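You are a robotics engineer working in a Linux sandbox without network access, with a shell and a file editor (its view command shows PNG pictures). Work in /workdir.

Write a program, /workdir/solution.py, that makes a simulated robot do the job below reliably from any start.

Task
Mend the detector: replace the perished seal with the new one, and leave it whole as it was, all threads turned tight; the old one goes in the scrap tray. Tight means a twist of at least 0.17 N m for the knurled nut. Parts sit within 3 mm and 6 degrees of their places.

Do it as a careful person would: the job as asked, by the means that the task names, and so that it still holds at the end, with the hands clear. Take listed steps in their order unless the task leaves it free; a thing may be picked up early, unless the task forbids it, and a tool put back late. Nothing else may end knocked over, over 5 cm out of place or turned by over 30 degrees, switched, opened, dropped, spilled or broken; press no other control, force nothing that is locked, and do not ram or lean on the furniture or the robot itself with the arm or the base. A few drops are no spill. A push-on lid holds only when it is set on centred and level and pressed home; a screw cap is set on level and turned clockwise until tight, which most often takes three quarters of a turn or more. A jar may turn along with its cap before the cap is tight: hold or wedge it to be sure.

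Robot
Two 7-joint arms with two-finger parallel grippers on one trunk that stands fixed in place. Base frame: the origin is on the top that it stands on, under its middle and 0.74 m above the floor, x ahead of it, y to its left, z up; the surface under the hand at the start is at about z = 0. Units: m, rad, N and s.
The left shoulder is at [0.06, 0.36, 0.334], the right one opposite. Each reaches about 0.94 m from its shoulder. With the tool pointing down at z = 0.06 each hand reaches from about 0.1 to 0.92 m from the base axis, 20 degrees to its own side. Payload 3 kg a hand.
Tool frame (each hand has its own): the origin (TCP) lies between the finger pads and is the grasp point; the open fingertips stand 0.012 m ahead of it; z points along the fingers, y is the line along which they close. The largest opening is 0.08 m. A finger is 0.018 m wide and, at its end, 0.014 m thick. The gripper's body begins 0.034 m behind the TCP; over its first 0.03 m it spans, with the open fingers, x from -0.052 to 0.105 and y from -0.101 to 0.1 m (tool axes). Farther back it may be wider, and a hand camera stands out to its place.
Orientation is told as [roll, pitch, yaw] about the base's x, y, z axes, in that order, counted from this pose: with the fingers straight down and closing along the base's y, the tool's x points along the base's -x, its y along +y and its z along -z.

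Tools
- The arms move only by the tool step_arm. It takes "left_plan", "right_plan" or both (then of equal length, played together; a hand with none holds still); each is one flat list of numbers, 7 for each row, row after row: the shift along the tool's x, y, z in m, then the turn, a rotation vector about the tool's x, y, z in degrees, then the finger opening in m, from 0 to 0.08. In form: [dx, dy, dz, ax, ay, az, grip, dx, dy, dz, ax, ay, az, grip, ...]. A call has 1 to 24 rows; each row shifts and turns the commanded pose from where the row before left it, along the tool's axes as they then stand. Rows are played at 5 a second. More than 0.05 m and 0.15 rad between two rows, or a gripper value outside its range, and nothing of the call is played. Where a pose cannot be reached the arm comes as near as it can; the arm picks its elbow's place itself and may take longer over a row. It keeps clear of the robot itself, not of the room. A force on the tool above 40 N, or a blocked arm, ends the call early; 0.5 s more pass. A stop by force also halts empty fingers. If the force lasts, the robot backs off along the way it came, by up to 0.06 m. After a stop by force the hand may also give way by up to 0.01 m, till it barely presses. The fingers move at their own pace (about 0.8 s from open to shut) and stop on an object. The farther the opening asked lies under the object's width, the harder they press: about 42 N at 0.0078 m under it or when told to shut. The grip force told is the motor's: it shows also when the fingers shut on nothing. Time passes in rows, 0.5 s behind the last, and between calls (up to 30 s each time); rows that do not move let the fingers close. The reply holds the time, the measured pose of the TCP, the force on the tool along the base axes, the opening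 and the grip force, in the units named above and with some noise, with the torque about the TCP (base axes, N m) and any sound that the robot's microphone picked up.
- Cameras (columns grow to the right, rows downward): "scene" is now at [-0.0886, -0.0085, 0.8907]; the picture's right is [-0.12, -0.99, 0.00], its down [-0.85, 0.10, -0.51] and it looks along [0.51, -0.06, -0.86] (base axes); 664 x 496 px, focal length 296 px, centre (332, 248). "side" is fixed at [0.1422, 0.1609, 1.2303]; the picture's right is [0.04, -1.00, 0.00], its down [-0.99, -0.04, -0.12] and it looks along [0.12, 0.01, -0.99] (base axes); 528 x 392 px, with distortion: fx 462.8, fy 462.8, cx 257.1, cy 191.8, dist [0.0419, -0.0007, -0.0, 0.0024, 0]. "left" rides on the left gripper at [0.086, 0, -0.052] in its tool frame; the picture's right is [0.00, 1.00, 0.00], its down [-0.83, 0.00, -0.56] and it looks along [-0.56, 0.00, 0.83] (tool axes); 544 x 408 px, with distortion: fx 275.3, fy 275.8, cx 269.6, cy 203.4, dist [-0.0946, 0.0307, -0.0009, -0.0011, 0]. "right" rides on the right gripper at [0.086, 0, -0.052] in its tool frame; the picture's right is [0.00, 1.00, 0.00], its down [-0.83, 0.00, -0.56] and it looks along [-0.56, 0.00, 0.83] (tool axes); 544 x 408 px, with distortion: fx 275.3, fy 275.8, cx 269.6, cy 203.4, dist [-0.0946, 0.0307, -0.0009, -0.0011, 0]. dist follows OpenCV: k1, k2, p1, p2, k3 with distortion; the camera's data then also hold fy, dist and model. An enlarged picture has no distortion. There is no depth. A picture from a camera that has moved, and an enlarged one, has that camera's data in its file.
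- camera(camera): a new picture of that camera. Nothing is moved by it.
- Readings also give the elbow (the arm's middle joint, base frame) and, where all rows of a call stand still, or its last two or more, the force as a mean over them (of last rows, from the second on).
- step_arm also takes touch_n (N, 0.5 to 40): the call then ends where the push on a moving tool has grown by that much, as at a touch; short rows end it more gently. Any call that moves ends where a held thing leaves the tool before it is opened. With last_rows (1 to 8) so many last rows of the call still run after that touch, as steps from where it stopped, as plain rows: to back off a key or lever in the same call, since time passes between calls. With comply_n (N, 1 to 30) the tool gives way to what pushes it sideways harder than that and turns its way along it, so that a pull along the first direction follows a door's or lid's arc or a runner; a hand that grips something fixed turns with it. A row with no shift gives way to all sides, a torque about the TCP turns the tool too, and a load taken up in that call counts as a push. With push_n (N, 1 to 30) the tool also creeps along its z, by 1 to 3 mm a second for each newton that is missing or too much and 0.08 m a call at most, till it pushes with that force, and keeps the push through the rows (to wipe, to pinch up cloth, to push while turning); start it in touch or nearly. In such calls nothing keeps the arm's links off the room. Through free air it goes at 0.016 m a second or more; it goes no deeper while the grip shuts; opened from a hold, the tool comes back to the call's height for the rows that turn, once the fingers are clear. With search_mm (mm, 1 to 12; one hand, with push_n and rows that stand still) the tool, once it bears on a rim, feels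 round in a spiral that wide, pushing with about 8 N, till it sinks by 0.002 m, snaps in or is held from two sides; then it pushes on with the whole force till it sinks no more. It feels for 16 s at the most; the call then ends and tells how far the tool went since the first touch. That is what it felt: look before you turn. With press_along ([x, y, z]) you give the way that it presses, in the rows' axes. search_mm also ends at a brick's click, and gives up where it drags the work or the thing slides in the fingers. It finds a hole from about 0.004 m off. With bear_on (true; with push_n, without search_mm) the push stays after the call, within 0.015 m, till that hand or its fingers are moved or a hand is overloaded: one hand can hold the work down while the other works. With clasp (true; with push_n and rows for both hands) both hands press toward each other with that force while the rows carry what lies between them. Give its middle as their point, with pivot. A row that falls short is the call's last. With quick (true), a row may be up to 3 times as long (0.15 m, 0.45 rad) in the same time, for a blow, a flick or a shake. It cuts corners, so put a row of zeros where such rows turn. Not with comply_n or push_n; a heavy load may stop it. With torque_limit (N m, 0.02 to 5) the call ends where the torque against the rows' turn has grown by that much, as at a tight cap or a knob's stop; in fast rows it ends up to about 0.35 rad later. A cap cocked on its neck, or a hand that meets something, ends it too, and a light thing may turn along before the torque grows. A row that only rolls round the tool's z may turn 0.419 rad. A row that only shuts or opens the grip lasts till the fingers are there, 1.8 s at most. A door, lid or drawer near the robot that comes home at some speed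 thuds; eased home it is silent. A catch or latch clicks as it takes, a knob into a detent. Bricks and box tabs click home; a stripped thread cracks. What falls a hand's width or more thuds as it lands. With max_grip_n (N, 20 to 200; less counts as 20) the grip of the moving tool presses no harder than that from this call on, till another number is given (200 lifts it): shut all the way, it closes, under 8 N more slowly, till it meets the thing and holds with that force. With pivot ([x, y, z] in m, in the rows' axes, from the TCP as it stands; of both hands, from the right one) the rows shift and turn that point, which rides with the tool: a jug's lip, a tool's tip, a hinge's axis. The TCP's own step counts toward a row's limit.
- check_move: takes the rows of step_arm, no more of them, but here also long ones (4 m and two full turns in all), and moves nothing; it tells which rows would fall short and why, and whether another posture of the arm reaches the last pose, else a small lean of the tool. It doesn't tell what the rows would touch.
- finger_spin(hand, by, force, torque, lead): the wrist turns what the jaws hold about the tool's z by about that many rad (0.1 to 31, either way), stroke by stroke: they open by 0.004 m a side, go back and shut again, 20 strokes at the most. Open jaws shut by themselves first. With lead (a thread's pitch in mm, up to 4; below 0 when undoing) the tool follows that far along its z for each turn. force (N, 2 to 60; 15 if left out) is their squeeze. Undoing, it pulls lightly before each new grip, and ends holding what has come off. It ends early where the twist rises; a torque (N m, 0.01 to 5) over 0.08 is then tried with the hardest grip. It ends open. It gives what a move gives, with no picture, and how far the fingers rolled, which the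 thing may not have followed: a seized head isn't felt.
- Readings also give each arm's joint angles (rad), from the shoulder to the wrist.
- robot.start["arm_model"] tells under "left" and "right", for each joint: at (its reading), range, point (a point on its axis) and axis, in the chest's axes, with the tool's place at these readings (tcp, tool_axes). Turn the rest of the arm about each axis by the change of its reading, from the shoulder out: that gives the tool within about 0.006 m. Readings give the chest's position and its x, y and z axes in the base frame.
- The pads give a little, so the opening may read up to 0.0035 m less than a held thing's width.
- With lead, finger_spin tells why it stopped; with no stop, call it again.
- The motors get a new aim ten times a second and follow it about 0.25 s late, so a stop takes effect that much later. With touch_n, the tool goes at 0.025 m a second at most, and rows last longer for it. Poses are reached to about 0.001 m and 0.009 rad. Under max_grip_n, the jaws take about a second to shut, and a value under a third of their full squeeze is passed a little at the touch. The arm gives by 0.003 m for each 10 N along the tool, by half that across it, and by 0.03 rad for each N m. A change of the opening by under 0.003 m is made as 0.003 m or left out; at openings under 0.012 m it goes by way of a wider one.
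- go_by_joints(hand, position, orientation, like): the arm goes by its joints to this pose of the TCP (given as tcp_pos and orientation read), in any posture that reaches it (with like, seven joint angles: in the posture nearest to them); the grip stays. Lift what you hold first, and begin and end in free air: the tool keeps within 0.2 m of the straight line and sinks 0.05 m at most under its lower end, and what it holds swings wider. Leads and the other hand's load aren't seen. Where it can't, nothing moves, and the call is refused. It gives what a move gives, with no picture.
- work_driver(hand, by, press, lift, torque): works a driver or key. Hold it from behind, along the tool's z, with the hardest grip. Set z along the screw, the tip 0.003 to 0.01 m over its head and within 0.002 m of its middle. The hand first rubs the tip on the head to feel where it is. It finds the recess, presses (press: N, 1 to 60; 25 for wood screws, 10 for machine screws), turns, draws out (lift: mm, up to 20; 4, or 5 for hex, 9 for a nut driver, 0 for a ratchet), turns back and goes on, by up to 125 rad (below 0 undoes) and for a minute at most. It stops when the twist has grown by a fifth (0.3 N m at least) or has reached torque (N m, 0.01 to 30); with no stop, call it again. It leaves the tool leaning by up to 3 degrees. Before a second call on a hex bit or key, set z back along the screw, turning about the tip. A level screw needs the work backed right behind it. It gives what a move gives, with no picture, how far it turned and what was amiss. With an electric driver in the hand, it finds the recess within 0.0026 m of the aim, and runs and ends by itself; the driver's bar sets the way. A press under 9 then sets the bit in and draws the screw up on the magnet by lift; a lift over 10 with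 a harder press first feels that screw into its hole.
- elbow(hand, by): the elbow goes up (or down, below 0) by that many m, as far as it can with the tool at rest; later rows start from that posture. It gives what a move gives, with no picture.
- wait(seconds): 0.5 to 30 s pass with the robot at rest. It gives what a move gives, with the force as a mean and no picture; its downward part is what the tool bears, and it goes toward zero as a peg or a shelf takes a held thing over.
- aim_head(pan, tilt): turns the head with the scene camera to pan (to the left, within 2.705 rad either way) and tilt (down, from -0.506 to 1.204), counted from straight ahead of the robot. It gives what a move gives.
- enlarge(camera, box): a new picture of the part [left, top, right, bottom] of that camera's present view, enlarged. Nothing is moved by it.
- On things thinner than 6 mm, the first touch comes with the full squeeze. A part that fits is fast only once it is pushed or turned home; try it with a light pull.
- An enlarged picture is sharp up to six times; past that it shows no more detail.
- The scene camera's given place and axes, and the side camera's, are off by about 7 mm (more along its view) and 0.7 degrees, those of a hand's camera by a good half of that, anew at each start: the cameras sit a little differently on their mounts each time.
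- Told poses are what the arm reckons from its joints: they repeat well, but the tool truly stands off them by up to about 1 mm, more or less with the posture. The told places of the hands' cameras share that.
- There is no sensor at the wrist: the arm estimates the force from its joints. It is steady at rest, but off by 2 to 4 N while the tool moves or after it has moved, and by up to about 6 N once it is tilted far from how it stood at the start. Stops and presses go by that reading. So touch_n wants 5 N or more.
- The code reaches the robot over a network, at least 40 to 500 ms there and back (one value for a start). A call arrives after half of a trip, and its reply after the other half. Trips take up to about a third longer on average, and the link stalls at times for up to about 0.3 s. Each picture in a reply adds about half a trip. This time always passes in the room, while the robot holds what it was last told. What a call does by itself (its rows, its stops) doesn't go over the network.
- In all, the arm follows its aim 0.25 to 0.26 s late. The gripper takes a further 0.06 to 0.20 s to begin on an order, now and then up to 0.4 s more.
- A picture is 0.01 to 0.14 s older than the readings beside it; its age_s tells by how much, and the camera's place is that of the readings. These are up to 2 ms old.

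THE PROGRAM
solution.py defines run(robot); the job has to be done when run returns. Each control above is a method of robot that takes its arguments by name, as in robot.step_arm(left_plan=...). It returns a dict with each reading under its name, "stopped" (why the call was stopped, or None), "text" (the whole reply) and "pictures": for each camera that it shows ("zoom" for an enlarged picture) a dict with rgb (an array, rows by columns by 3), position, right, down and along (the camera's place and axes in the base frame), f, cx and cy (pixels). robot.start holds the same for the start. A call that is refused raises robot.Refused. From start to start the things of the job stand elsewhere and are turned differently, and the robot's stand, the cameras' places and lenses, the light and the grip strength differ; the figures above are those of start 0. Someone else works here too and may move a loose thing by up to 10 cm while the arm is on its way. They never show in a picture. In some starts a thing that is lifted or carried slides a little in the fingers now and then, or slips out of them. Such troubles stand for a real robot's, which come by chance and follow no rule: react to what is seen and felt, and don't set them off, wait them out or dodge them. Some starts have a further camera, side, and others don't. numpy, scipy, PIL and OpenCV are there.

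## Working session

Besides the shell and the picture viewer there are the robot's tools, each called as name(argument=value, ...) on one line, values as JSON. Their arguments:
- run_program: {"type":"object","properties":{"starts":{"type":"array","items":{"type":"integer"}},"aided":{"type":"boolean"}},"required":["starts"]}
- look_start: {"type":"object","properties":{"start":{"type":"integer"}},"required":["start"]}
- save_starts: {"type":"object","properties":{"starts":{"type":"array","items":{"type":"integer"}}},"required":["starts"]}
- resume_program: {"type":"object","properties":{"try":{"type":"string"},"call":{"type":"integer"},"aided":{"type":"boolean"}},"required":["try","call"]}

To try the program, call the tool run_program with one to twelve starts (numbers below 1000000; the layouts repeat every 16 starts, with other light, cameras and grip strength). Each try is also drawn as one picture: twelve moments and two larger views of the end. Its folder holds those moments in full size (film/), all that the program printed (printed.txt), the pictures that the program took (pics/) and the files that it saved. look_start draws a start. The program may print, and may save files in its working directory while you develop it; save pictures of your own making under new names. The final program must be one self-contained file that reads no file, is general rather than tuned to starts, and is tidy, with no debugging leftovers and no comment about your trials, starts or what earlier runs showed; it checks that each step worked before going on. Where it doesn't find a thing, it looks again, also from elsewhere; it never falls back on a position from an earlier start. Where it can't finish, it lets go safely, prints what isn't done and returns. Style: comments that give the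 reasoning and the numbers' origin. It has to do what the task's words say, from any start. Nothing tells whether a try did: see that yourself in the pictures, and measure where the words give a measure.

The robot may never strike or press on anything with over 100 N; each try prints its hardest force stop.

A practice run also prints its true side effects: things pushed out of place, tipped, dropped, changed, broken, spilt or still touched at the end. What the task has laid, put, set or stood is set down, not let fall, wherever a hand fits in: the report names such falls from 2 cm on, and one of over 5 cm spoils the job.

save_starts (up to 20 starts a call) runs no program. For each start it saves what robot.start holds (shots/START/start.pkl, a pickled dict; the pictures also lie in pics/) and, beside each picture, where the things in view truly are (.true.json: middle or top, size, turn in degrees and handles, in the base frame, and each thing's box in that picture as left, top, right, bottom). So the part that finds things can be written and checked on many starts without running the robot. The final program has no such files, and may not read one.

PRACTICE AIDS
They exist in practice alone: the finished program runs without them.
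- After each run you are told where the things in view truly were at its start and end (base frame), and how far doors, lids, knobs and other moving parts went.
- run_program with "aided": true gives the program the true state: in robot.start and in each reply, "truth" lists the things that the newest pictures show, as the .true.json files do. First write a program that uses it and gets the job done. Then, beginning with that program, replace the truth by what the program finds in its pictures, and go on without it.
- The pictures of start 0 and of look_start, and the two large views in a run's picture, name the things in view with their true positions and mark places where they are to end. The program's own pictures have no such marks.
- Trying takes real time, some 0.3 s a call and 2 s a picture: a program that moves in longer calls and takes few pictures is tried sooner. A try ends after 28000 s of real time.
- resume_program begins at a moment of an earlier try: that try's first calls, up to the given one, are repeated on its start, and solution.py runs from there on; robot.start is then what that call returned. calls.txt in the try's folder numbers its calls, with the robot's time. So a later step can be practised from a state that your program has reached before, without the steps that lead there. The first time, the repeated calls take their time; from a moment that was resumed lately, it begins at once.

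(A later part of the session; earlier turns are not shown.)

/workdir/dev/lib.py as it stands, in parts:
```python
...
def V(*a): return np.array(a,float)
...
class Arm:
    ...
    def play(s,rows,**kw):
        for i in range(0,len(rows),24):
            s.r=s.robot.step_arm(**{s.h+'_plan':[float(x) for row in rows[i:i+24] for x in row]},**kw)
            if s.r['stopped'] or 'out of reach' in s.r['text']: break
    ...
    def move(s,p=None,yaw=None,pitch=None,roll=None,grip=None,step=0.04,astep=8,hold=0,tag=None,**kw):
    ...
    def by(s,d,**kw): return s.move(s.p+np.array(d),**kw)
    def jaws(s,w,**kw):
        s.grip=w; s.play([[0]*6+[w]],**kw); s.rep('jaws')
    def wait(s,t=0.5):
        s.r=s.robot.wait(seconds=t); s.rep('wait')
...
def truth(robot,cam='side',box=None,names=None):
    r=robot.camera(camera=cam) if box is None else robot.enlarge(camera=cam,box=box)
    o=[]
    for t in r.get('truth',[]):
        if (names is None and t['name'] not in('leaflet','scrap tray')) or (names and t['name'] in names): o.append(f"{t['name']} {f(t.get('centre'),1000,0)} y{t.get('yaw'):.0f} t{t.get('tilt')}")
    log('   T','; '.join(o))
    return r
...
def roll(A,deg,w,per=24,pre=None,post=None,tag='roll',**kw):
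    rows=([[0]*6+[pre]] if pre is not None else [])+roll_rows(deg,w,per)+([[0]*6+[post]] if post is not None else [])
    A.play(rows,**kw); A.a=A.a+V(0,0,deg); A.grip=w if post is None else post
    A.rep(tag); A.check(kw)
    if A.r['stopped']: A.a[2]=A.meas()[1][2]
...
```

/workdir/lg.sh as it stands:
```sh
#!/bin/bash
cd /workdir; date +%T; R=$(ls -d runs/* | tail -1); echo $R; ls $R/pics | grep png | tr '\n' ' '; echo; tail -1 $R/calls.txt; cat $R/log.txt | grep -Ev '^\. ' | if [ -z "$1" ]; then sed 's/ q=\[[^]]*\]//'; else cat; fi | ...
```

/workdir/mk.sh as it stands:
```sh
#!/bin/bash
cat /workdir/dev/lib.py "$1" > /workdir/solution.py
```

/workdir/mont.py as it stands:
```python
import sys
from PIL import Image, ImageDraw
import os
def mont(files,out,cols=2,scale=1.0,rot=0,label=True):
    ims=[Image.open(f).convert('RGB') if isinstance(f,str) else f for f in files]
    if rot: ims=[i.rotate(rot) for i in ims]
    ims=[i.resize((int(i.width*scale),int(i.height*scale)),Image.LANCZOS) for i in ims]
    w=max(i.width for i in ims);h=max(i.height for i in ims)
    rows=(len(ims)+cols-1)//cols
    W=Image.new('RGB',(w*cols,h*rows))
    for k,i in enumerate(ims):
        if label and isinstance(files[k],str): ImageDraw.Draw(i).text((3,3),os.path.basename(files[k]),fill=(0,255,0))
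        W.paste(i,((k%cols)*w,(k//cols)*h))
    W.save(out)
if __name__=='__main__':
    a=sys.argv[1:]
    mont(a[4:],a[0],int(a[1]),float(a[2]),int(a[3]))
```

```bash
cd /workdir; ./lg.sh q; R=runs/018_start0/pics; python3 mont.py /tmp/m.png 3 0.9 0 $R/*.png
```

```text
12:37:03
runs/018_start0
197_right.png 208_right.png 211_right.png 214_zoom.png 217_zoom.png 220_zoom.png 224_zoom.png 
183 353.5 s enlarge
down115 t=275.1 p=[333.6 140.0 123.6] a=[-0.5 0.2 114.7] e=[-1.4 0.0 55.6] F=[0.9 -0.4 0.7] M=[-0.02 0.17 -0.01] w=55.7 gf=0.0 q=[0.29 0.53 0.78 2.12 -0.59 0.71 -0.53] stopped in row 9 (right hand): the force on the tool changed by as much as was asked; the comma 
wait t=276.2 p=[333.6 140.0 123.6] a=[-0.5 0.2 114.7] e=[0.0 0.0 0.0] F=[0.7 -0.3 0.8] M=[-0.04 0.13 -0.02] w=55.7 gf=0.2 q=[0.29 0.53 0.78 2.12 -0.59 0.71 -0.53]  
down122 t=286.9 p=[336.4 139.8 69.7] a=[-0.5 0.2 121.5] e=[1.4 -0.2 1.7] F=[0.7 1.3 0.9] M=[-0.17 0.13 0.16] w=55.7 gf=0.2 q=[0.36 0.65 0.68 2.09 -0.71 0.64 -0.58] stopped in row 2 (right hand): the force on the tool changed by as much as was asked; the comma 
wait t=288.1 p=[336.3 139.8 69.8] a=[-0.5 0.2 121.5] e=[-0.1 0.0 0.1] F=[0.9 1.3 0.7] M=[-0.17 0.15 0.16] w=55.7 gf=0.1 q=[0.36 0.65 0.68 2.09 -0.71 0.64 -0.58]  
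down129 t=299.5 p=[335.2 139.9 70.0] a=[-0.4 0.2 128.8] e=[0.2 -0.1 2.0] F=[0.6 1.1 1.1] M=[-0.11 0.10 0.19] w=55.7 gf=0.0 q=[0.36 0.65 0.69 2.09 -0.71 0.64 -0.71] stopped in row 2 (right hand): the force on the tool changed by as much as was asked; the comma 
wait t=300.6 p=[335.2 139.9 70.0] a=[-0.4 0.2 128.8] e=[0.0 0.0 0.0] F=[0.7 1.2 0.8] M=[-0.12 0.09 0.19] w=55.7 gf=0.1 q=[0.36 0.65 0.69 2.09 -0.71 0.64 -0.71]  
down58 t=313.7 p=[335.1 139.5 69.7] a=[-0.1 0.0 57.6] e=[0.1 -0.5 1.7] F=[-0.5 0.4 0.7] M=[-0.17 0.01 0.02] w=55.7 gf=0.1 q=[0.51 0.58 0.54 2.11 -0.54 0.58 0.43] stopped in row 2 (right hand): the force on the tool changed by as much as was asked; the comma 
wait t=314.8 p=[335.2 139.5 69.7] a=[-0.1 0.0 57.6] e=[0.1 0.0 0.0] F=[-0.4 0.2 0.5] M=[-0.13 0.02 0.01] w=55.7 gf=0.1 q=[0.51 0.58 0.54 2.11 -0.54 0.58 0.43]  
   T detector float [335 140 73] y-90 t0; perished seal [335 140 48] y-90 t0
tilt t=321.9 p=[343.1 129.5 220.0] a=[-0.4 74.1 -52.3] e=[0.7 -1.0 0.0] F=[-1.8 0.9 3.7] M=[-0.71 -0.16 -0.15] w=67.5 gf=0.1 q=[-0.01 0.45 0.80 2.20 1.26 1.05 0.70]  
above t=323.1 p=[341.9 129.9 194.6] a=[-0.2 73.9 -52.1] e=[-0.5 -0.6 -0.4] F=[-1.5 1.9 4.0] M=[-0.67 -0.24 -0.11] w=67.5 gf=0.1 q=[0.02 0.51 0.77 2.19 1.25 1.02 0.66]  
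down t=329.7 p=[341.3 131.2 62.3] a=[-0.2 74.0 -52.1] e=[-1.1 0.7 0.3] F=[-0.4 2.6 4.6] M=[-0.83 -0.07 0.14] w=67.5 gf=0.1 q=[0.13 0.85 0.65 2.06 1.19 0.90 0.48]  
down t=332.2 p=[341.0 131.4 54.2] a=[0.0 74.0 -52.0] e=[-1.4 0.9 4.2] F=[-1.5 0.6 5.0] M=[-0.76 -0.29 -0.10] w=67.5 gf=0.0 q=[0.13 0.87 0.64 2.05 1.19 0.90 0.47] stopped in row 10 (right hand): the force on the tool changed by as much as was asked; the comm 
up t=333.4 p=[340.9 131.5 55.2] a=[-0.2 73.9 -52.1] e=[-0.1 0.1 0.0] F=[-1.5 1.3 3.6] M=[-0.72 -0.16 -0.12] w=67.5 gf=0.1 q=[0.13 0.87 0.64 2.05 1.19 0.90 0.47]  
fwd t=334.8 p=[341.0 131.7 55.0] a=[-0.1 73.9 -52.1] e=[7.4 -9.2 -0.2] F=[-1.0 1.2 2.4] M=[-0.67 -0.15 -0.08] w=67.5 gf=0.0 q=[0.13 0.87 0.64 2.05 1.19 0.90 0.47] stopped in row 4 (right hand): the force on the tool changed by as much as was asked; the comma 
back t=336.0 p=[341.9 130.0 54.9] a=[-0.1 73.9 -52.1] e=[-0.3 -0.1 -0.1] F=[-2.3 1.6 3.4] M=[-0.67 0.01 -0.17] w=67.5 gf=0.1 q=[0.13 0.87 0.64 2.05 1.18 0.90 0.47]  
   T detector float [335 140 73] y-90 t0; perished seal [335 140 48] y-90 t0
jaws t=337.2 p=[342.6 129.8 54.9] a=[0.0 73.9 -52.0] e=[0.4 -0.3 -0.1] F=[-0.5 1.0 4.5] M=[-0.85 -0.06 -0.28] w=51.2 gf=42.1 q=[0.13 0.87 0.64 2.05 1.18 0.90 0.47]  
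lift t=339.8 p=[341.7 130.0 91.7] a=[-0.1 73.9 -52.0] e=[-0.5 -0.1 0.7] F=[-2.4 1.1 2.0] M=[-0.61 -0.03 -0.26] w=51.2 gf=41.8 q=[0.10 0.78 0.68 2.10 1.20 0.92 0.52]  
   T detector float [335 140 73] y-90 t0; perished seal [334 140 85] y-93 t1
lift t=341.1 p=[342.0 130.6 97.1] a=[-0.1 73.9 -52.1] e=[-0.2 0.5 1.1] F=[-2.9 1.6 1.7] M=[-0.55 -0.05 -0.43] w=51.2 gf=42.2 q=[0.10 0.76 0.68 2.11 1.20 0.93 0.52]  
lift t=342.3 p=[342.4 130.1 102.0] a=[-0.1 73.9 -52.1] e=[0.2 -0.0 1.0] F=[-1.5 1.8 2.6] M=[-0.70 -0.02 -0.26] w=51.2 gf=41.5 q=[0.10 0.75 0.68 2.11 1.20 0.93 0.53]  
   T detector float [335 140 73] y-90 t0; perished seal [334 141 95] y-93 t1
lift t=343.7 p=[342.6 130.3 107.2] a=[-0.2 73.9 -52.2] e=[0.4 0.2 1.2] F=[-1.8 1.6 2.2] M=[-0.85 -0.16 -0.29] w=51.2 gf=42.2 q=[0.09 0.74 0.69 2.12 1.21 0.93 0.54]  
lift t=344.9 p=[342.6 129.8 112.2] a=[-0.2 73.9 -52.2] e=[0.4 -0.3 1.2] F=[-2.7 1.6 3.0] M=[-0.83 -0.24 -0.27] w=39.0 gf=15.4 q=[0.09 0.72 0.69 2.12 1.21 0.94 0.55]  
   T detector float [335 140 73] y-90 t0; perished seal [334 141 104] y-96 t0
lift t=346.2 p=[342.6 129.8 117.0] a=[-0.1 73.9 -52.1] e=[0.4 -0.3 1.0] F=[-2.3 1.4 3.0] M=[-0.82 -0.11 -0.24] w=36.3 gf=3.2 q=[0.08 0.71 0.70 2.13 1.21 0.94 0.55]  
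lift t=347.5 p=[342.9 129.8 122.1] a=[-0.2 73.9 -52.1] e=[0.7 -0.3 1.1] F=[-2.0 0.8 3.1] M=[-0.76 -0.22 -0.35] w=36.3 gf=2.8 q=[0.08 0.70 0.70 2.13 1.21 0.94 0.56]  
   T detector float [335 140 73] y-90 t0; perished seal [334 142 112] y-97 t0
lift t=349.8 p=[342.4 129.7 201.1] a=[-0.2 73.8 -52.1] e=[0.2 -0.4 1.1] F=[-1.4 1.4 3.6] M=[-0.81 -0.26 -0.21] w=36.3 gf=2.8 q=[0.01 0.49 0.77 2.19 1.25 1.03 0.67]  
wait t=353.4 p=[342.5 129.7 200.9] a=[-0.2 73.9 -52.1] e=[0.3 -0.4 0.9] F=[-1.5 1.5 3.5] M=[-0.83 -0.25 -0.21] w=36.3 gf=2.7 q=[0.01 0.49 0.77 2.19 1.25 1.03 0.67]  
   T detector float [335 140 73] y-90 t0; perished seal [334 141 190] y-97 t0
```

View /tmp/m.png

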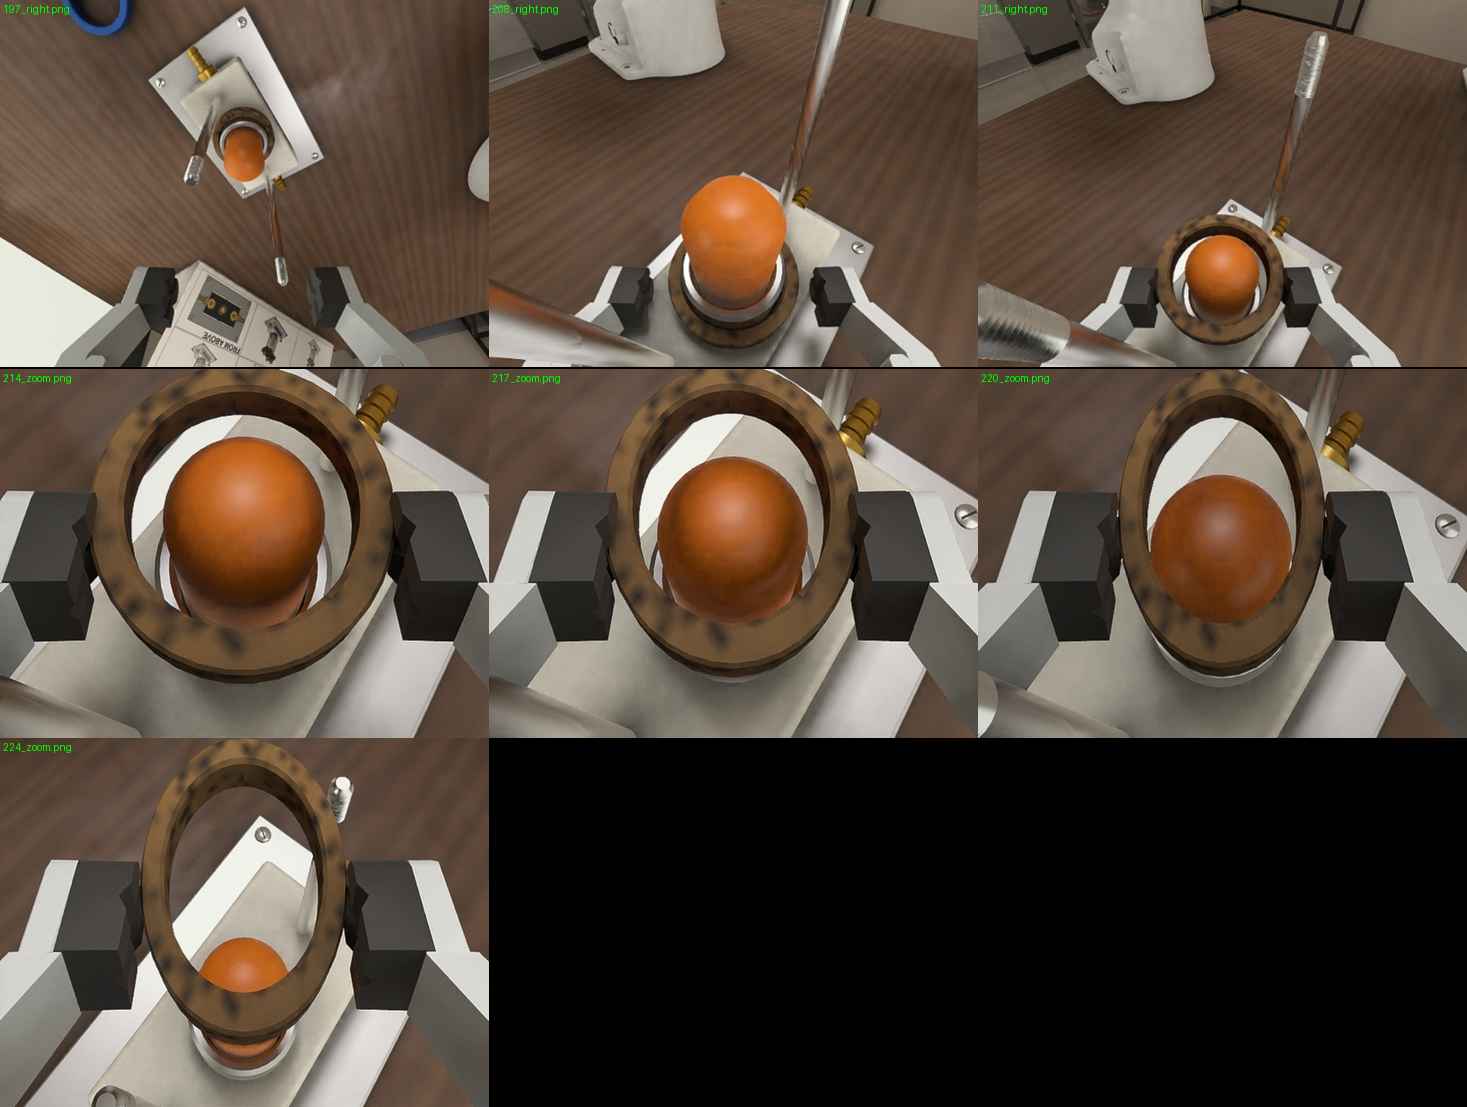

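```bash
cd /workdir; cat > dev/e12.py <<'E'
def run(robot):
    A=Arm(robot,'right',0.036)
    C=V(0.335,0.14,0); N=['perished seal','seal','detector float']; B=[130,200,410,408]
    A.by([0,0,0.02])
    T=V(0.459,-0.23,0)
    A.move(T+V(-0.01,0,0.16),yaw=-120,pitch=45,roll=0,step=0.025,tag='over')
    truth(robot,'right',names=N)
    A.move(T+V(-0.01,0,0.06),step=0.02)
    A.move(T+V(-0.01,0,0.040),step=0.002,touch_n=6,tag='down')
    truth(robot,'right',names=N)
    A.move(T+V(-0.01,0,0.032),step=0.002,touch_n=6,tag='down')
    truth(robot,'right',names=N)
    A.jaws(0.066)
    A.by([0,0,0.1])
    truth(robot,'right',names=N)
    c=V(0.379,-0.017,0)
    A.move(c+V(0,0,0.15),pitch=0,roll=0,yaw=60)
    A.move(c+V(0,0,0.03),step=0.03)
    A.move(c+V(0,0,0.0145),step=0.004)
    A.move(grip=0.039,hold=5,tag='grip')
    A.move(c+V(0,0,0.2),step=0.02,tag='up')
    truth(robot,'right',names=N,box=B)
    A.move(C+V(0,0,0.2),yaw=53,tag='over')
    A.move(C+V(0,0,0.125),step=0.01,tag='down')
    truth(robot,'right',names=N,box=B)
    for z in (0.112,0.104,0.096,0.085,0.073):
        A.move(C+V(0,0,z),step=0.002,touch_n=6,tag='down')
        truth(robot,'right',names=N,box=B)
    A.jaws(0.06)
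    truth(robot,'right',names=N,box=B)
    A.move(C+V(0,0,0.2),step=0.02,tag='up')
    truth(robot,'right',names=N)
E
./mk.sh dev/e12.py
```

```text
(no output)
```

resume_program(try="018_start0", call=183, aided=true)

```text
start 0: the program ran to its end; ended at 400 s after 34 calls; force stops 0; side effects: none; picture: runs/019_start0/film.png
truly, at the start (base frame, m): detector float middle [0.335, 0.14, 0.073], turned -90.0 degrees; seal middle [0.379, -0.017, 0.006], turned -127.0 degrees; sight tube middle [0.335, 0.14, 0.094], turned -90.0 degrees; vent head middle [0.335, 0.14, 0.164], turned -90.0 degrees; knurled nut middle [0.335, 0.181, 0.163], turned -90.0 degrees; knurled nut middle [0.335, 0.099, 0.163], turned -90.0 degrees; perished seal middle [0.335, 0.14, 0.048], turned -90.0 degrees; scrap tray top [0.459, -0.23, 0.004], turned -122.0 degrees; scrap tray middle [0.459, -0.23, 0.011], turned -122.0 degrees; leaflet middle [0.572, 0.515, 0.133], turned -81.0 degrees
truly, at the end (base frame, m): detector float middle [0.335, 0.14, 0.073], turned -90.0 degrees; seal middle [0.335, 0.14, 0.051], turned -136.0 degrees; sight tube middle [0.171, -0.079, 0.04], turned -90.0 degrees; top gasket middle [0.171, -0.079, 0.082], turned -90.0 degrees; vent head middle [0.346, -0.13, 0.021], turned -90.0 degrees; knurled nut middle [0.251, -0.111, 0.008], turned -75.0 degrees; knurled nut middle [0.25, -0.05, 0.008], turned -164.0 degrees; perished seal middle [0.448, -0.221, 0.01], turned -165.0 degrees; scrap tray top [0.455, -0.227, 0.004], turned -122.0 degrees; scrap tray middle [0.455, -0.227, 0.011], turned -122.0 degrees
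```

```bash
cd /workdir; ./lg.sh q; R=runs/019_start0/pics; python3 mont.py /tmp/m.png 4 0.8 0 $R/*.png
```

```text
12:41:37
runs/019_start0
225_zoom.png 228_right.png 231_right.png 233_right.png 236_right.png 243_zoom.png 246_zoom.png 248_zoom.png 250_zoom.png 252_zoom.png 255_zoom.png 257_zoom.png 259_zoom.png 261_right.png 
217 399.5 s camera
over t=358.4 p=[448.7 -230.6 159.3] a=[-0.2 45.1 -120.3] e=[-0.3 -0.6 -0.7] F=[1.7 0.9 0.6] M=[-0.36 0.25 0.18] w=36.3 gf=3.0 q=[-0.32 -0.12 0.56 2.77 1.80 0.61 0.71]  
   T detector float [335 140 73] y-90 t0; seal [379 -17 6] y-127 t0; perished seal [453 -224 143] y-169 t29
down t=362.9 p=[448.0 -229.3 39.4] a=[-0.2 45.1 -120.3] e=[-1.0 0.7 -0.6] F=[2.3 0.8 1.5] M=[-0.45 0.34 0.18] w=36.3 gf=3.2 q=[-0.34 0.38 0.51 2.60 2.12 0.52 0.11]  
   T detector float [335 140 73] y-90 t0; seal [379 -17 6] y-127 t0; perished seal [453 -223 23] y-169 t29
down t=364.6 p=[448.4 -229.5 31.9] a=[-0.2 45.1 -120.3] e=[-0.6 0.5 -0.1] F=[2.7 -0.2 1.9] M=[-0.33 0.41 0.45] w=36.3 gf=3.2 q=[-0.34 0.41 0.50 2.58 2.14 0.52 0.08]  
   T detector float [335 140 73] y-90 t0; seal [379 -17 6] y-127 t0; perished seal [453 -222 17] y-166 t15
jaws t=366.0 p=[448.5 -229.7 31.4] a=[-0.2 45.1 -120.3] e=[-0.5 0.3 -0.6] F=[2.9 -0.2 1.0] M=[-0.31 0.40 0.29] w=66.2 gf=0.1 q=[-0.34 0.41 0.50 2.58 2.14 0.52 0.08]  
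   T detector float [335 140 73] y-90 t0; seal [379 -17 6] y-127 t0; perished seal [448 -221 10] y-165 t0
grip t=377.9 p=[378.3 -16.7 14.9] a=[0.1 -0.1 59.9] e=[-0.7 0.3 0.4] F=[-1.0 -0.3 -0.1] M=[0.00 -0.02 0.02] w=37.6 gf=3.4 q=[0.26 0.54 0.44 2.40 -0.75 0.32 0.33]  
up t=380.5 p=[379.0 -16.7 200.8] a=[0.2 -0.2 59.9] e=[0.0 0.3 0.8] F=[-0.2 0.3 -0.4] M=[-0.11 -0.10 -0.05] w=37.6 gf=3.1 q=[-0.10 -0.05 0.93 2.48 0.07 0.69 -0.27]  
   T detector float [335 140 73] y-90 t0; seal [380 -17 192] y-129 t0; perished seal [448 -221 10] y-165 t0
over t=383.1 p=[336.1 139.6 202.1] a=[0.2 0.0 53.1] e=[1.1 -0.4 2.1] F=[1.5 0.9 -0.2] M=[-0.16 0.19 -0.12] w=37.6 gf=2.6 q=[0.19 0.37 0.90 2.11 -0.39 0.83 0.41]  
down t=385.2 p=[335.4 139.6 126.5] a=[0.2 0.0 53.0] e=[0.4 -0.4 1.5] F=[1.2 0.5 0.6] M=[-0.12 0.03 0.17] w=37.6 gf=2.9 q=[0.31 0.52 0.76 2.12 -0.55 0.71 0.51]  
   T detector float [335 140 73] y-90 t0; seal [336 140 118] y-135 t0; perished seal [448 -221 10] y-165 t0
down t=387.4 p=[335.4 140.0 113.7] a=[0.2 0.0 53.0] e=[0.4 0.0 1.7] F=[0.5 0.6 1.4] M=[0.04 0.05 0.01] w=37.6 gf=2.8 q=[0.33 0.54 0.74 2.12 -0.57 0.69 0.52]  
   T detector float [335 140 73] y-90 t0; seal [336 140 105] y-135 t0; perished seal [448 -221 10] y-165 t0
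down t=389.6 p=[335.6 139.8 105.4] a=[0.3 0.1 53.0] e=[0.6 -0.2 1.4] F=[0.7 0.2 1.5] M=[-0.03 0.18 0.25] w=52.5 gf=42.1 q=[0.34 0.56 0.72 2.11 -0.59 0.68 0.53]  
   T detector float [335 140 73] y-90 t0; seal [337 140 97] y-135 t0; perished seal [448 -221 10] y-165 t0
down t=391.2 p=[335.9 139.8 97.0] a=[0.3 0.0 53.0] e=[0.9 -0.2 1.0] F=[0.1 -0.3 2.7] M=[-0.05 0.04 0.04] w=52.5 gf=42.6 q=[0.35 0.58 0.70 2.11 -0.60 0.66 0.54]  
   T detector float [335 140 73] y-90 t0; seal [337 140 88] y-135 t0; perished seal [448 -221 10] y-165 t0
down t=393.1 p=[335.4 139.9 86.1] a=[0.2 0.1 53.0] e=[0.4 -0.1 1.1] F=[0.1 -1.2 2.4] M=[0.01 0.12 0.12] w=52.5 gf=41.8 q=[0.37 0.60 0.68 2.11 -0.62 0.65 0.56]  
   T detector float [335 140 73] y-90 t0; seal [336 140 77] y-135 t0; perished seal [448 -221 10] y-165 t0
down t=395.3 p=[335.2 140.0 75.0] a=[0.3 0.1 53.0] e=[0.2 0.0 2.0] F=[0.6 -0.2 3.6] M=[-0.09 0.03 0.05] w=52.5 gf=41.9 q=[0.39 0.62 0.66 2.10 -0.64 0.63 0.57]  
   T detector float [335 140 73] y-90 t0; seal [336 140 66] y-136 t0; perished seal [448 -221 10] y-165 t0
jaws t=396.5 p=[335.2 139.9 74.9] a=[0.3 0.1 53.0] e=[0.2 -0.1 1.9] F=[0.8 -0.4 2.9] M=[-0.10 -0.02 0.06] w=60.5 gf=0.0 q=[0.39 0.62 0.66 2.10 -0.64 0.63 0.57]  
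   T detector float [335 140 73] y-90 t0; seal [335 140 51] y-136 t6; perished seal [448 -221 10] y-165 t0
up t=399.4 p=[335.8 140.4 201.1] a=[0.3 0.1 53.0] e=[0.8 0.4 1.1] F=[1.2 1.1 0.3] M=[-0.08 0.07 -0.03] w=60.5 gf=0.1 q=[0.20 0.37 0.89 2.11 -0.38 0.83 0.40]  
   T detector float [335 140 73] y-90 t0; seal [335 140 51] y-136 t6; perished seal [448 -221 10] y-165 t0
```

View /tmp/m.png

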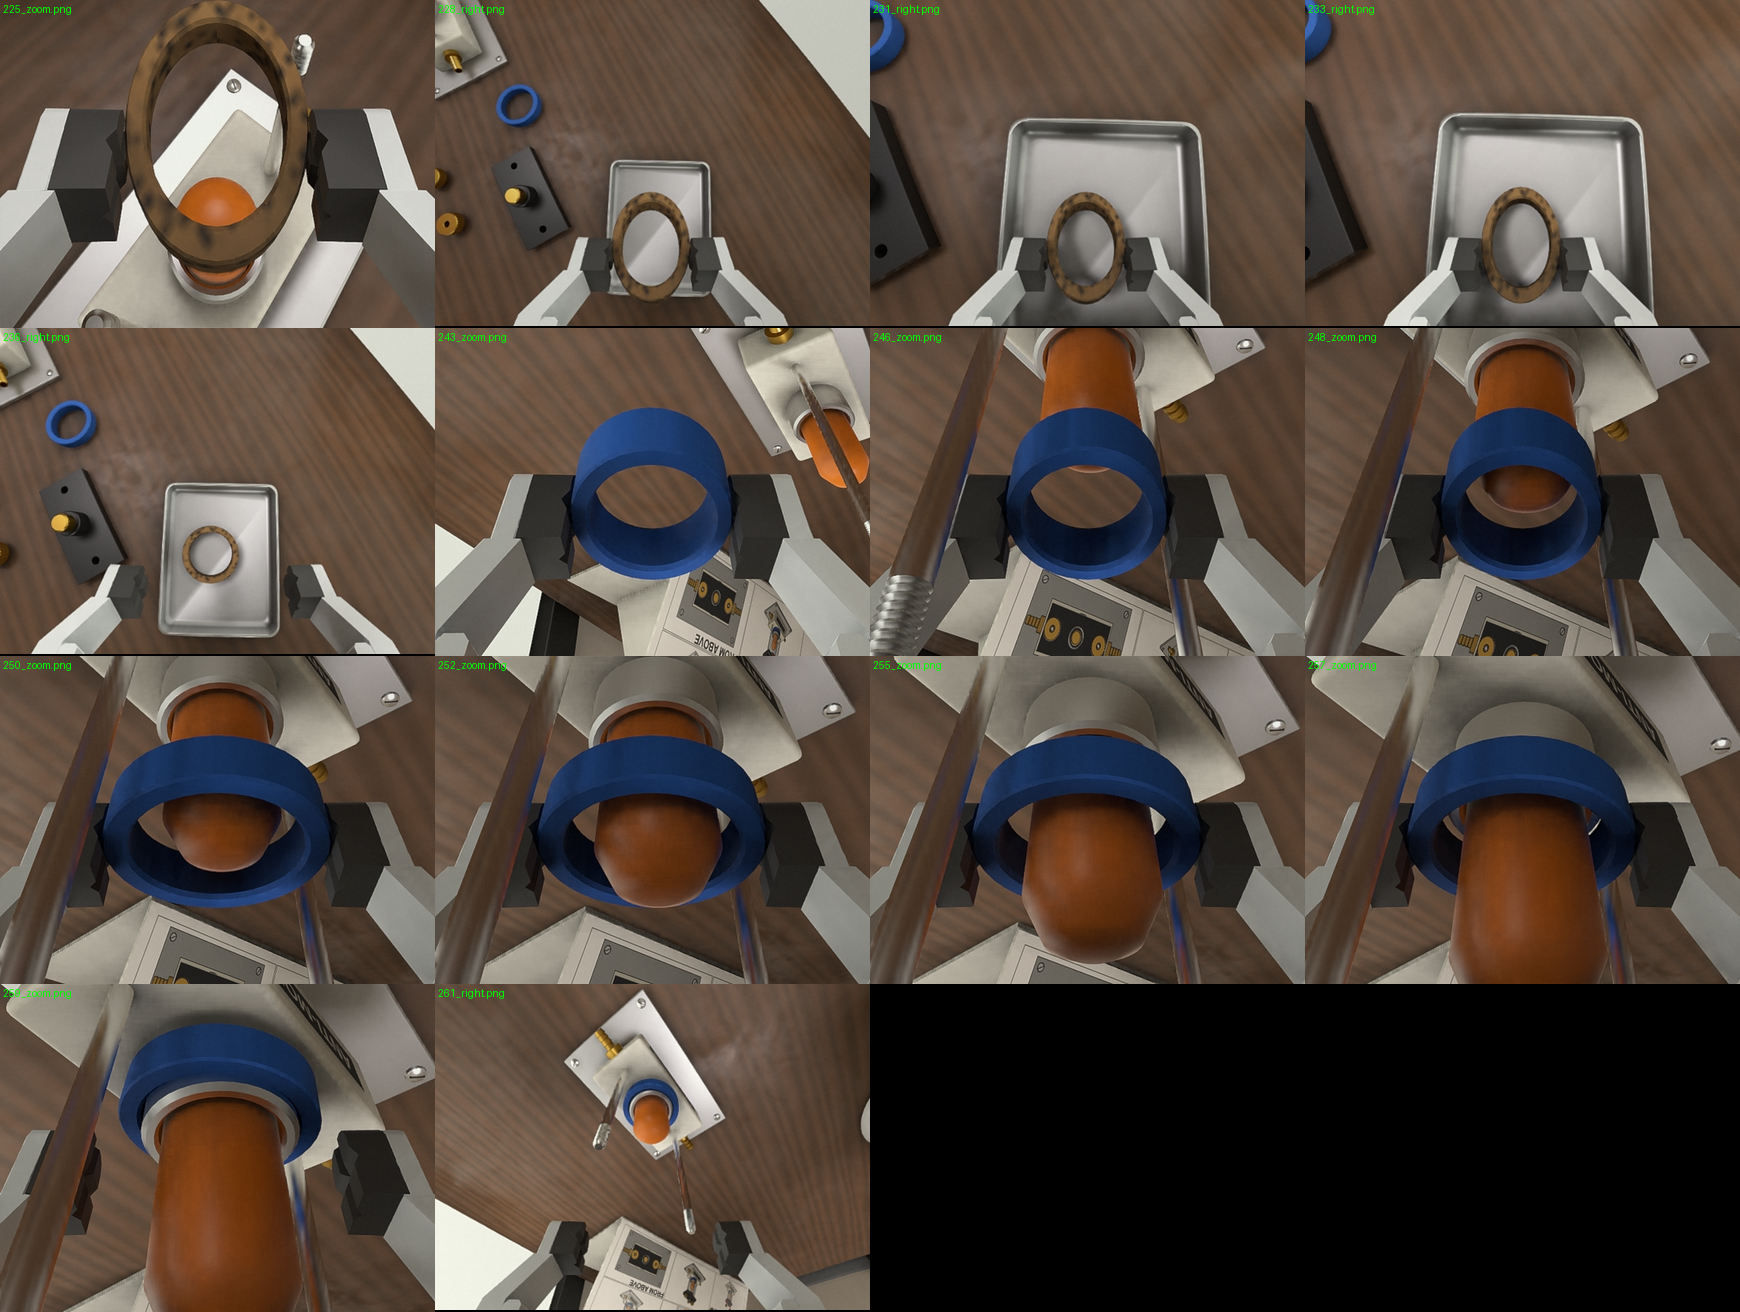

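```bash
cd /workdir; cat > dev/e13.py <<'E'
def run(robot):
    A=Arm(robot,'right',0.07)
    C=V(0.335,0.14,0); N=['seal','sight tube','top gasket','vent head','detector float']; B=[130,200,410,408]
    c=V(0.171,-0.079,0)
    A.move(c+V(0,0,0.2),pitch=0,roll=0,yaw=90)
    A.move(c+V(0,0,0.11),step=0.03)
    A.move(c+V(0,0,0.0746),step=0.006,hold=1)
    A.jaws(0.045)
    A.move(c+V(0,0,0.26),step=0.02,tag='up')
    A.move(C+V(0,0,0.26),step=0.03,tag='over')
    A.move(C+V(0,0,0.19),step=0.02,hold=1,tag='down')
    truth(robot,'right',names=N)
    A.move(C+V(0,0,0.142),step=0.005,touch_n=6,tag='down')
    truth(robot,'right',names=N)
    for z in (0.135,0.131,0.129,0.127,0.125):
        A.move(C+V(0,0,z),step=0.001,hold=2,tag='down')
        truth(robot,'right',names=N,box=[130,100,410,308])
    A.move(C+V(0,0,0.1285),step=0.001)
    A.jaws(0.07)
    A.move(C+V(0,0,0.2),step=0.02,tag='up')
    truth(robot,'right',names=N)
    c=V(0.346,-0.13,0)
    A.move(c+V(0,0,0.2))
    A.move(c+V(0,0,0.04),step=0.03)
    truth(robot,'right',names=N)
    A.move(c+V(0,0,0.0145),step=0.005,hold=1)
    A.jaws(0.044)
    A.move(c+V(0,0,0.21),step=0.02,tag='up')
    A.move(C+V(0,0,0.21),step=0.03,tag='over')
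    A.move(C+V(0,0,0.19),step=0.01,hold=2,tag='down')
    truth(robot,'right',names=N)
    truth(robot,'right',names=N,box=[130,200,410,408])
    A.move(C+V(0,0,0.178),step=0.001,touch_n=5,tag='down')
    truth(robot,'right',names=N,box=[130,200,410,408])
    A.move(C+V(0,0,0.155),step=0.0015,touch_n=6,tag='down')
    A.wait()
    truth(robot,'right',names=N)
E
./mk.sh dev/e13.py
```

```text
(no output)
```

resume_program(try="019_start0", call=216, aided=true)

```text
start 0: the program ran to its end; ended at 454 s after 39 calls; force stops 0; side effects: fob head is still touched; picture: runs/020_start0/film.png
truly, at the start (base frame, m): detector float middle [0.335, 0.14, 0.073], turned -90.0 degrees; seal middle [0.379, -0.017, 0.006], turned -127.0 degrees; sight tube middle [0.335, 0.14, 0.094], turned -90.0 degrees; vent head middle [0.335, 0.14, 0.164], turned -90.0 degrees; knurled nut middle [0.335, 0.181, 0.163], turned -90.0 degrees; knurled nut middle [0.335, 0.099, 0.163], turned -90.0 degrees; perished seal middle [0.335, 0.14, 0.048], turned -90.0 degrees; scrap tray top [0.459, -0.23, 0.004], turned -122.0 degrees; scrap tray middle [0.459, -0.23, 0.011], turned -122.0 degrees; leaflet middle [0.572, 0.515, 0.133], turned -81.0 degrees
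truly, at the end (base frame, m): detector float middle [0.335, 0.14, 0.073], turned -90.0 degrees; seal middle [0.335, 0.14, 0.048], turned -135.0 degrees; sight tube middle [0.335, 0.14, 0.094], turned -90.0 degrees; top gasket middle [0.335, 0.14, 0.136], turned -90.0 degrees; vent head middle [0.335, 0.14, 0.164], turned -90.0 degrees; knurled nut middle [0.251, -0.111, 0.008], turned -75.0 degrees; knurled nut middle [0.25, -0.05, 0.008], turned -164.0 degrees; perished seal middle [0.448, -0.221, 0.01], turned -165.0 degrees; scrap tray top [0.455, -0.227, 0.004], turned -122.0 degrees; scrap tray middle [0.455, -0.227, 0.011], turned -122.0 degrees; leaflet middle [0.572, 0.515, 0.133], turned -81.0 degrees
```

```bash
cd /workdir; ./lg.sh | cut -c1-220; R=runs/020_start0/pics; python3 mont.py /tmp/m.png 4 0.8 0 $R/*.png
```

```text
12:45:57
runs/020_start0
270_right.png 273_right.png 275_zoom.png 277_zoom.png 279_zoom.png 281_zoom.png 283_zoom.png 287_right.png 290_right.png 297_right.png 298_zoom.png 300_zoom.png 303_right.png 
255 453.4 s camera
jaws t=406.1 p=[170.0 -79.4 74.5] a=[-0.2 0.0 89.9] e=[-1.0 -0.4 -0.1] F=[0.9 1.2 0.4] M=[-0.20 0.08 0.10] w=49.8 gf=24.0  
up t=408.8 p=[170.2 -79.2 258.9] a=[-0.2 0.0 89.9] e=[-0.8 -0.2 -1.1] F=[0.8 0.3 -1.8] M=[-0.02 0.07 -0.14] w=49.6 gf=25.2  
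over t=411.4 p=[334.4 140.2 259.6] a=[-0.2 -0.1 90.0] e=[-0.6 0.2 -0.4] F=[0.9 1.0 -1.5] M=[-0.21 0.05 -0.05] w=49.6 gf=24.3  
down t=413.0 p=[334.1 139.2 189.5] a=[-0.3 -0.1 89.9] e=[-0.9 -0.8 -0.5] F=[0.8 0.2 -0.4] M=[-0.01 0.17 0.04] w=49.6 gf=24.7  
   T detector float [335 140 73] y-90 t0; seal [335 140 51] y-136 t6; sight tube [335 139 155] y-90 t0; top gasket [335 139 196] y-90 t0; vent head [346 -130 21] y-90 t0
down t=415.8 p=[333.9 139.3 141.7] a=[-0.3 -0.1 89.9] e=[-1.1 -0.7 -0.3] F=[-0.1 0.3 0.2] M=[-0.07 0.08 0.31] w=49.6 gf=24.6  
   T detector float [335 140 73] y-90 t0; seal [335 140 51] y-136 t6; sight tube [335 139 107] y-90 t0; top gasket [334 139 149] y-90 t0; vent head [346 -130 21] y-90 t0
down t=418.4 p=[334.0 140.1 134.5] a=[-0.3 -0.1 89.9] e=[-1.0 0.1 -0.5] F=[1.1 0.5 0.2] M=[-0.09 0.15 0.11] w=49.6 gf=25.0  
   T detector float [335 140 73] y-90 t0; seal [335 140 48] y-135 t0; sight tube [335 140 100] y-90 t0; top gasket [335 140 141] y-90 t0; vent head [346 -130 21] y-90 t0
down t=420.5 p=[334.4 139.9 131.1] a=[-0.3 -0.1 89.9] e=[-0.6 -0.1 0.1] F=[0.4 1.0 -0.5] M=[-0.04 0.17 0.17] w=49.6 gf=24.7  
   T detector float [335 140 73] y-90 t0; seal [335 140 48] y-135 t0; sight tube [335 140 96] y-90 t0; top gasket [335 140 138] y-90 t0; vent head [346 -130 21] y-90 t0
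down t=422.3 p=[334.3 139.7 128.9] a=[-0.2 -0.1 89.9] e=[-0.7 -0.3 -0.1] F=[0.2 0.9 -0.1] M=[-0.13 0.06 0.25] w=49.6 gf=25.1  
   T detector float [335 140 73] y-90 t0; seal [335 140 48] y-135 t0; sight tube [335 140 94] y-90 t0; top gasket [335 140 136] y-90 t0; vent head [346 -130 21] y-90 t0
down t=424.1 p=[334.3 139.8 128.8] a=[-0.2 -0.1 89.9] e=[-0.7 -0.2 1.8] F=[-0.4 -0.5 5.1] M=[-0.19 0.11 0.24] w=49.6 gf=25.2  
   T detector float [335 140 73] y-90 t0; seal [335 140 48] y-135 t0; sight tube [335 140 94] y-90 t0; top gasket [335 140 136] y-90 t0; vent head [346 -130 21] y-90 t0
down t=425.9 p=[334.5 140.1 128.8] a=[-0.2 -0.1 90.0] e=[-0.5 0.1 3.8] F=[-1.1 -2.2 10.1] M=[-0.23 0.18 0.26] w=49.6 gf=24.4  
   T detector float [335 140 73] y-90 t0; seal [335 140 48] y-135 t0; sight tube [335 140 94] y-90 t0; top gasket [335 140 136] y-90 t0; vent head [346 -130 21] y-90 t0
jaws t=428.4 p=[334.5 139.8 127.4] a=[-0.2 -0.2 89.9] e=[-0.5 -0.2 -1.1] F=[-0.2 0.1 0.0] M=[0.06 0.12 0.15] w=69.6 gf=0.1  
up t=429.8 p=[334.5 139.0 199.8] a=[-0.3 -0.3 89.9] e=[-0.5 -1.0 -0.2] F=[0.2 0.3 0.2] M=[-0.03 -0.02 -0.23] w=69.6 gf=0.0  
   T detector float [335 140 73] y-90 t0; seal [335 140 48] y-135 t0; sight tube [335 140 94] y-90 t0; top gasket [335 140 136] y-90 t0; vent head [346 -130 21] y-90 t0
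   T detector float [335 140 73] y-90 t0; seal [335 140 48] y-135 t0; sight tube [335 140 94] y-90 t0; top gasket [335 140 136] y-90 t0; vent head [346 -130 21] y-90 t0
jaws t=437.8 p=[345.4 -130.4 13.5] a=[-0.1 -0.1 90.0] e=[-0.6 -0.4 -1.0] F=[0.4 -0.5 0.7] M=[0.09 0.07 0.06] w=51.5 gf=41.4  
up t=440.6 p=[345.0 -130.8 209.2] a=[-0.1 -0.2 90.0] e=[-1.0 -0.8 -0.8] F=[1.6 1.2 -2.6] M=[-0.13 0.15 -0.08] w=51.5 gf=41.7  
over t=443.3 p=[334.3 139.5 208.6] a=[-0.1 -0.1 90.2] e=[-0.7 -0.5 -1.4] F=[1.5 -0.8 -2.2] M=[0.03 0.08 -0.03] w=51.5 gf=41.7  
down t=444.7 p=[333.9 139.4 189.0] a=[0.0 -0.1 90.2] e=[-1.1 -0.6 -1.0] F=[-1.0 0.9 0.5] M=[-0.17 -0.03 0.14] w=51.5 gf=41.2  
   T detector float [335 140 73] y-90 t0; seal [335 140 48] y-135 t0; sight tube [335 140 94] y-90 t0; top gasket [335 140 136] y-90 t0; vent head [335 140 197] y-90 t0
   T detector float [335 140 73] y-90 t0; seal [335 140 48] y-135 t0; sight tube [335 140 94] y-90 t0; top gasket [335 140 136] y-90 t0; vent head [335 140 197] y-90 t0
down t=448.2 p=[334.6 139.7 176.9] a=[0.0 -0.1 90.2] e=[-0.4 -0.3 -1.1] F=[1.3 0.3 0.9] M=[-0.14 0.36 0.10] w=51.5 gf=41.6  
   T detector float [335 140 73] y-90 t0; seal [335 140 48] y-135 t0; sight tube [335 140 94] y-90 t0; top gasket [335 140 136] y-90 t0; vent head [335 140 184] y-90 t0
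down t=452.2 p=[334.4 139.8 156.6] a=[-0.1 -0.2 90.2] e=[-0.6 -0.2 1.6] F=[1.4 -0.5 3.6] M=[0.05 0.09 0.01] w=51.5 gf=41.9  
wait t=453.3 p=[334.4 139.8 156.6] a=[-0.1 -0.2 90.2] e=[-0.6 -0.2 1.6] F=[1.5 0.0 3.8] M=[0.05 0.08 0.03] w=51.5 gf=41.7  
   T detector float [335 140 73] y-90 t0; seal [335 140 48] y-135 t0; sight tube [335 140 94] y-90 t0; top gasket [335 140 136] y-90 t0; vent head [335 140 164] y-90 t0
```

View /tmp/m.png

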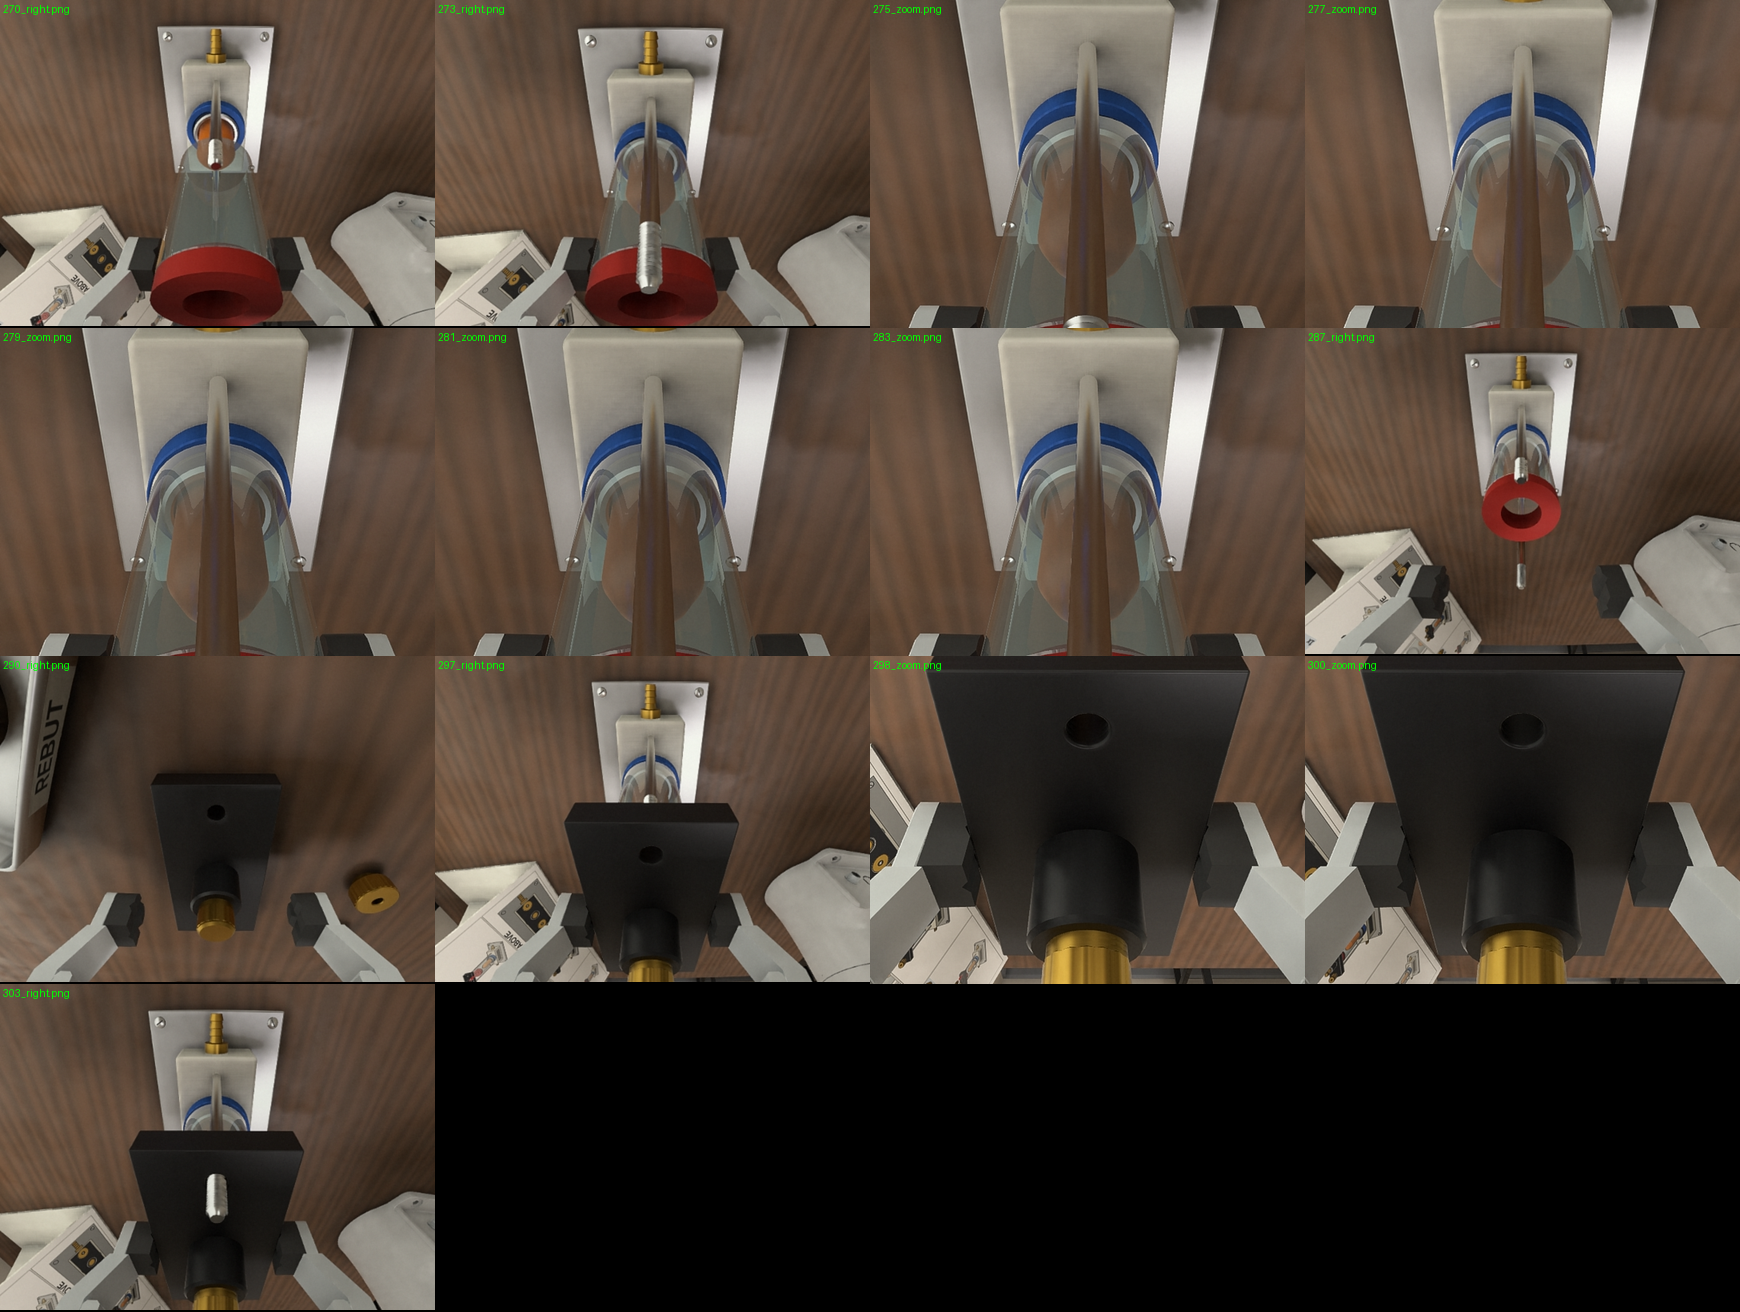

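```bash
cd /workdir; cat > dev/e14.py <<'E'
def run(robot):
    A=Arm(robot,'right',0.044)
    C=V(0.335,0.14,0); N=['knurled nut','vent head']
    A.jaws(0.066)
    A.move(C+V(0,0,0.21),step=0.02,yaw=90)
    c=V(0.251,-0.111,0); S=V(0.335,0.099,0)
    A.move(c+V(0,0,0.21),grip=0.04)
    A.move(c+V(0,0,0.04),step=0.03)
    A.move(c+V(0,0,0.0165),step=0.005,hold=1)
    A.jaws(0.019)
    A.move(c+V(0,0,0.21),step=0.03,tag='up')
    A.move(S+V(0,0,0.21),yaw=145,tag='over')
    A.move(S+V(0,0,0.192),step=0.006,hold=2,tag='down')
    truth(robot,'right',names=N,box=[130,200,410,408])
    A.move(S+V(0,0,0.170),step=0.001,touch_n=5,tag='down')
    A.wait()
    truth(robot,'right',names=N,box=[130,200,410,408])
    z=A.p[2]
    for k in range(26):
        roll(A,-110,0.019,pre=0.019,torque_limit=0.3,tag=f'turn{k}')
        st=A.r['stopped']
        A.wait()
        if k%4==0 or st: truth(robot,'right',names=N,box=[130,200,410,408])
        if st: break
        roll(A,110,0.029,pre=0.029,tag='back')
        A.p[2]-=0.0003; A.play([[0,0,0.0003,0,0,0,0.029]])
E
./mk.sh dev/e14.py
```

```text
(no output)
```

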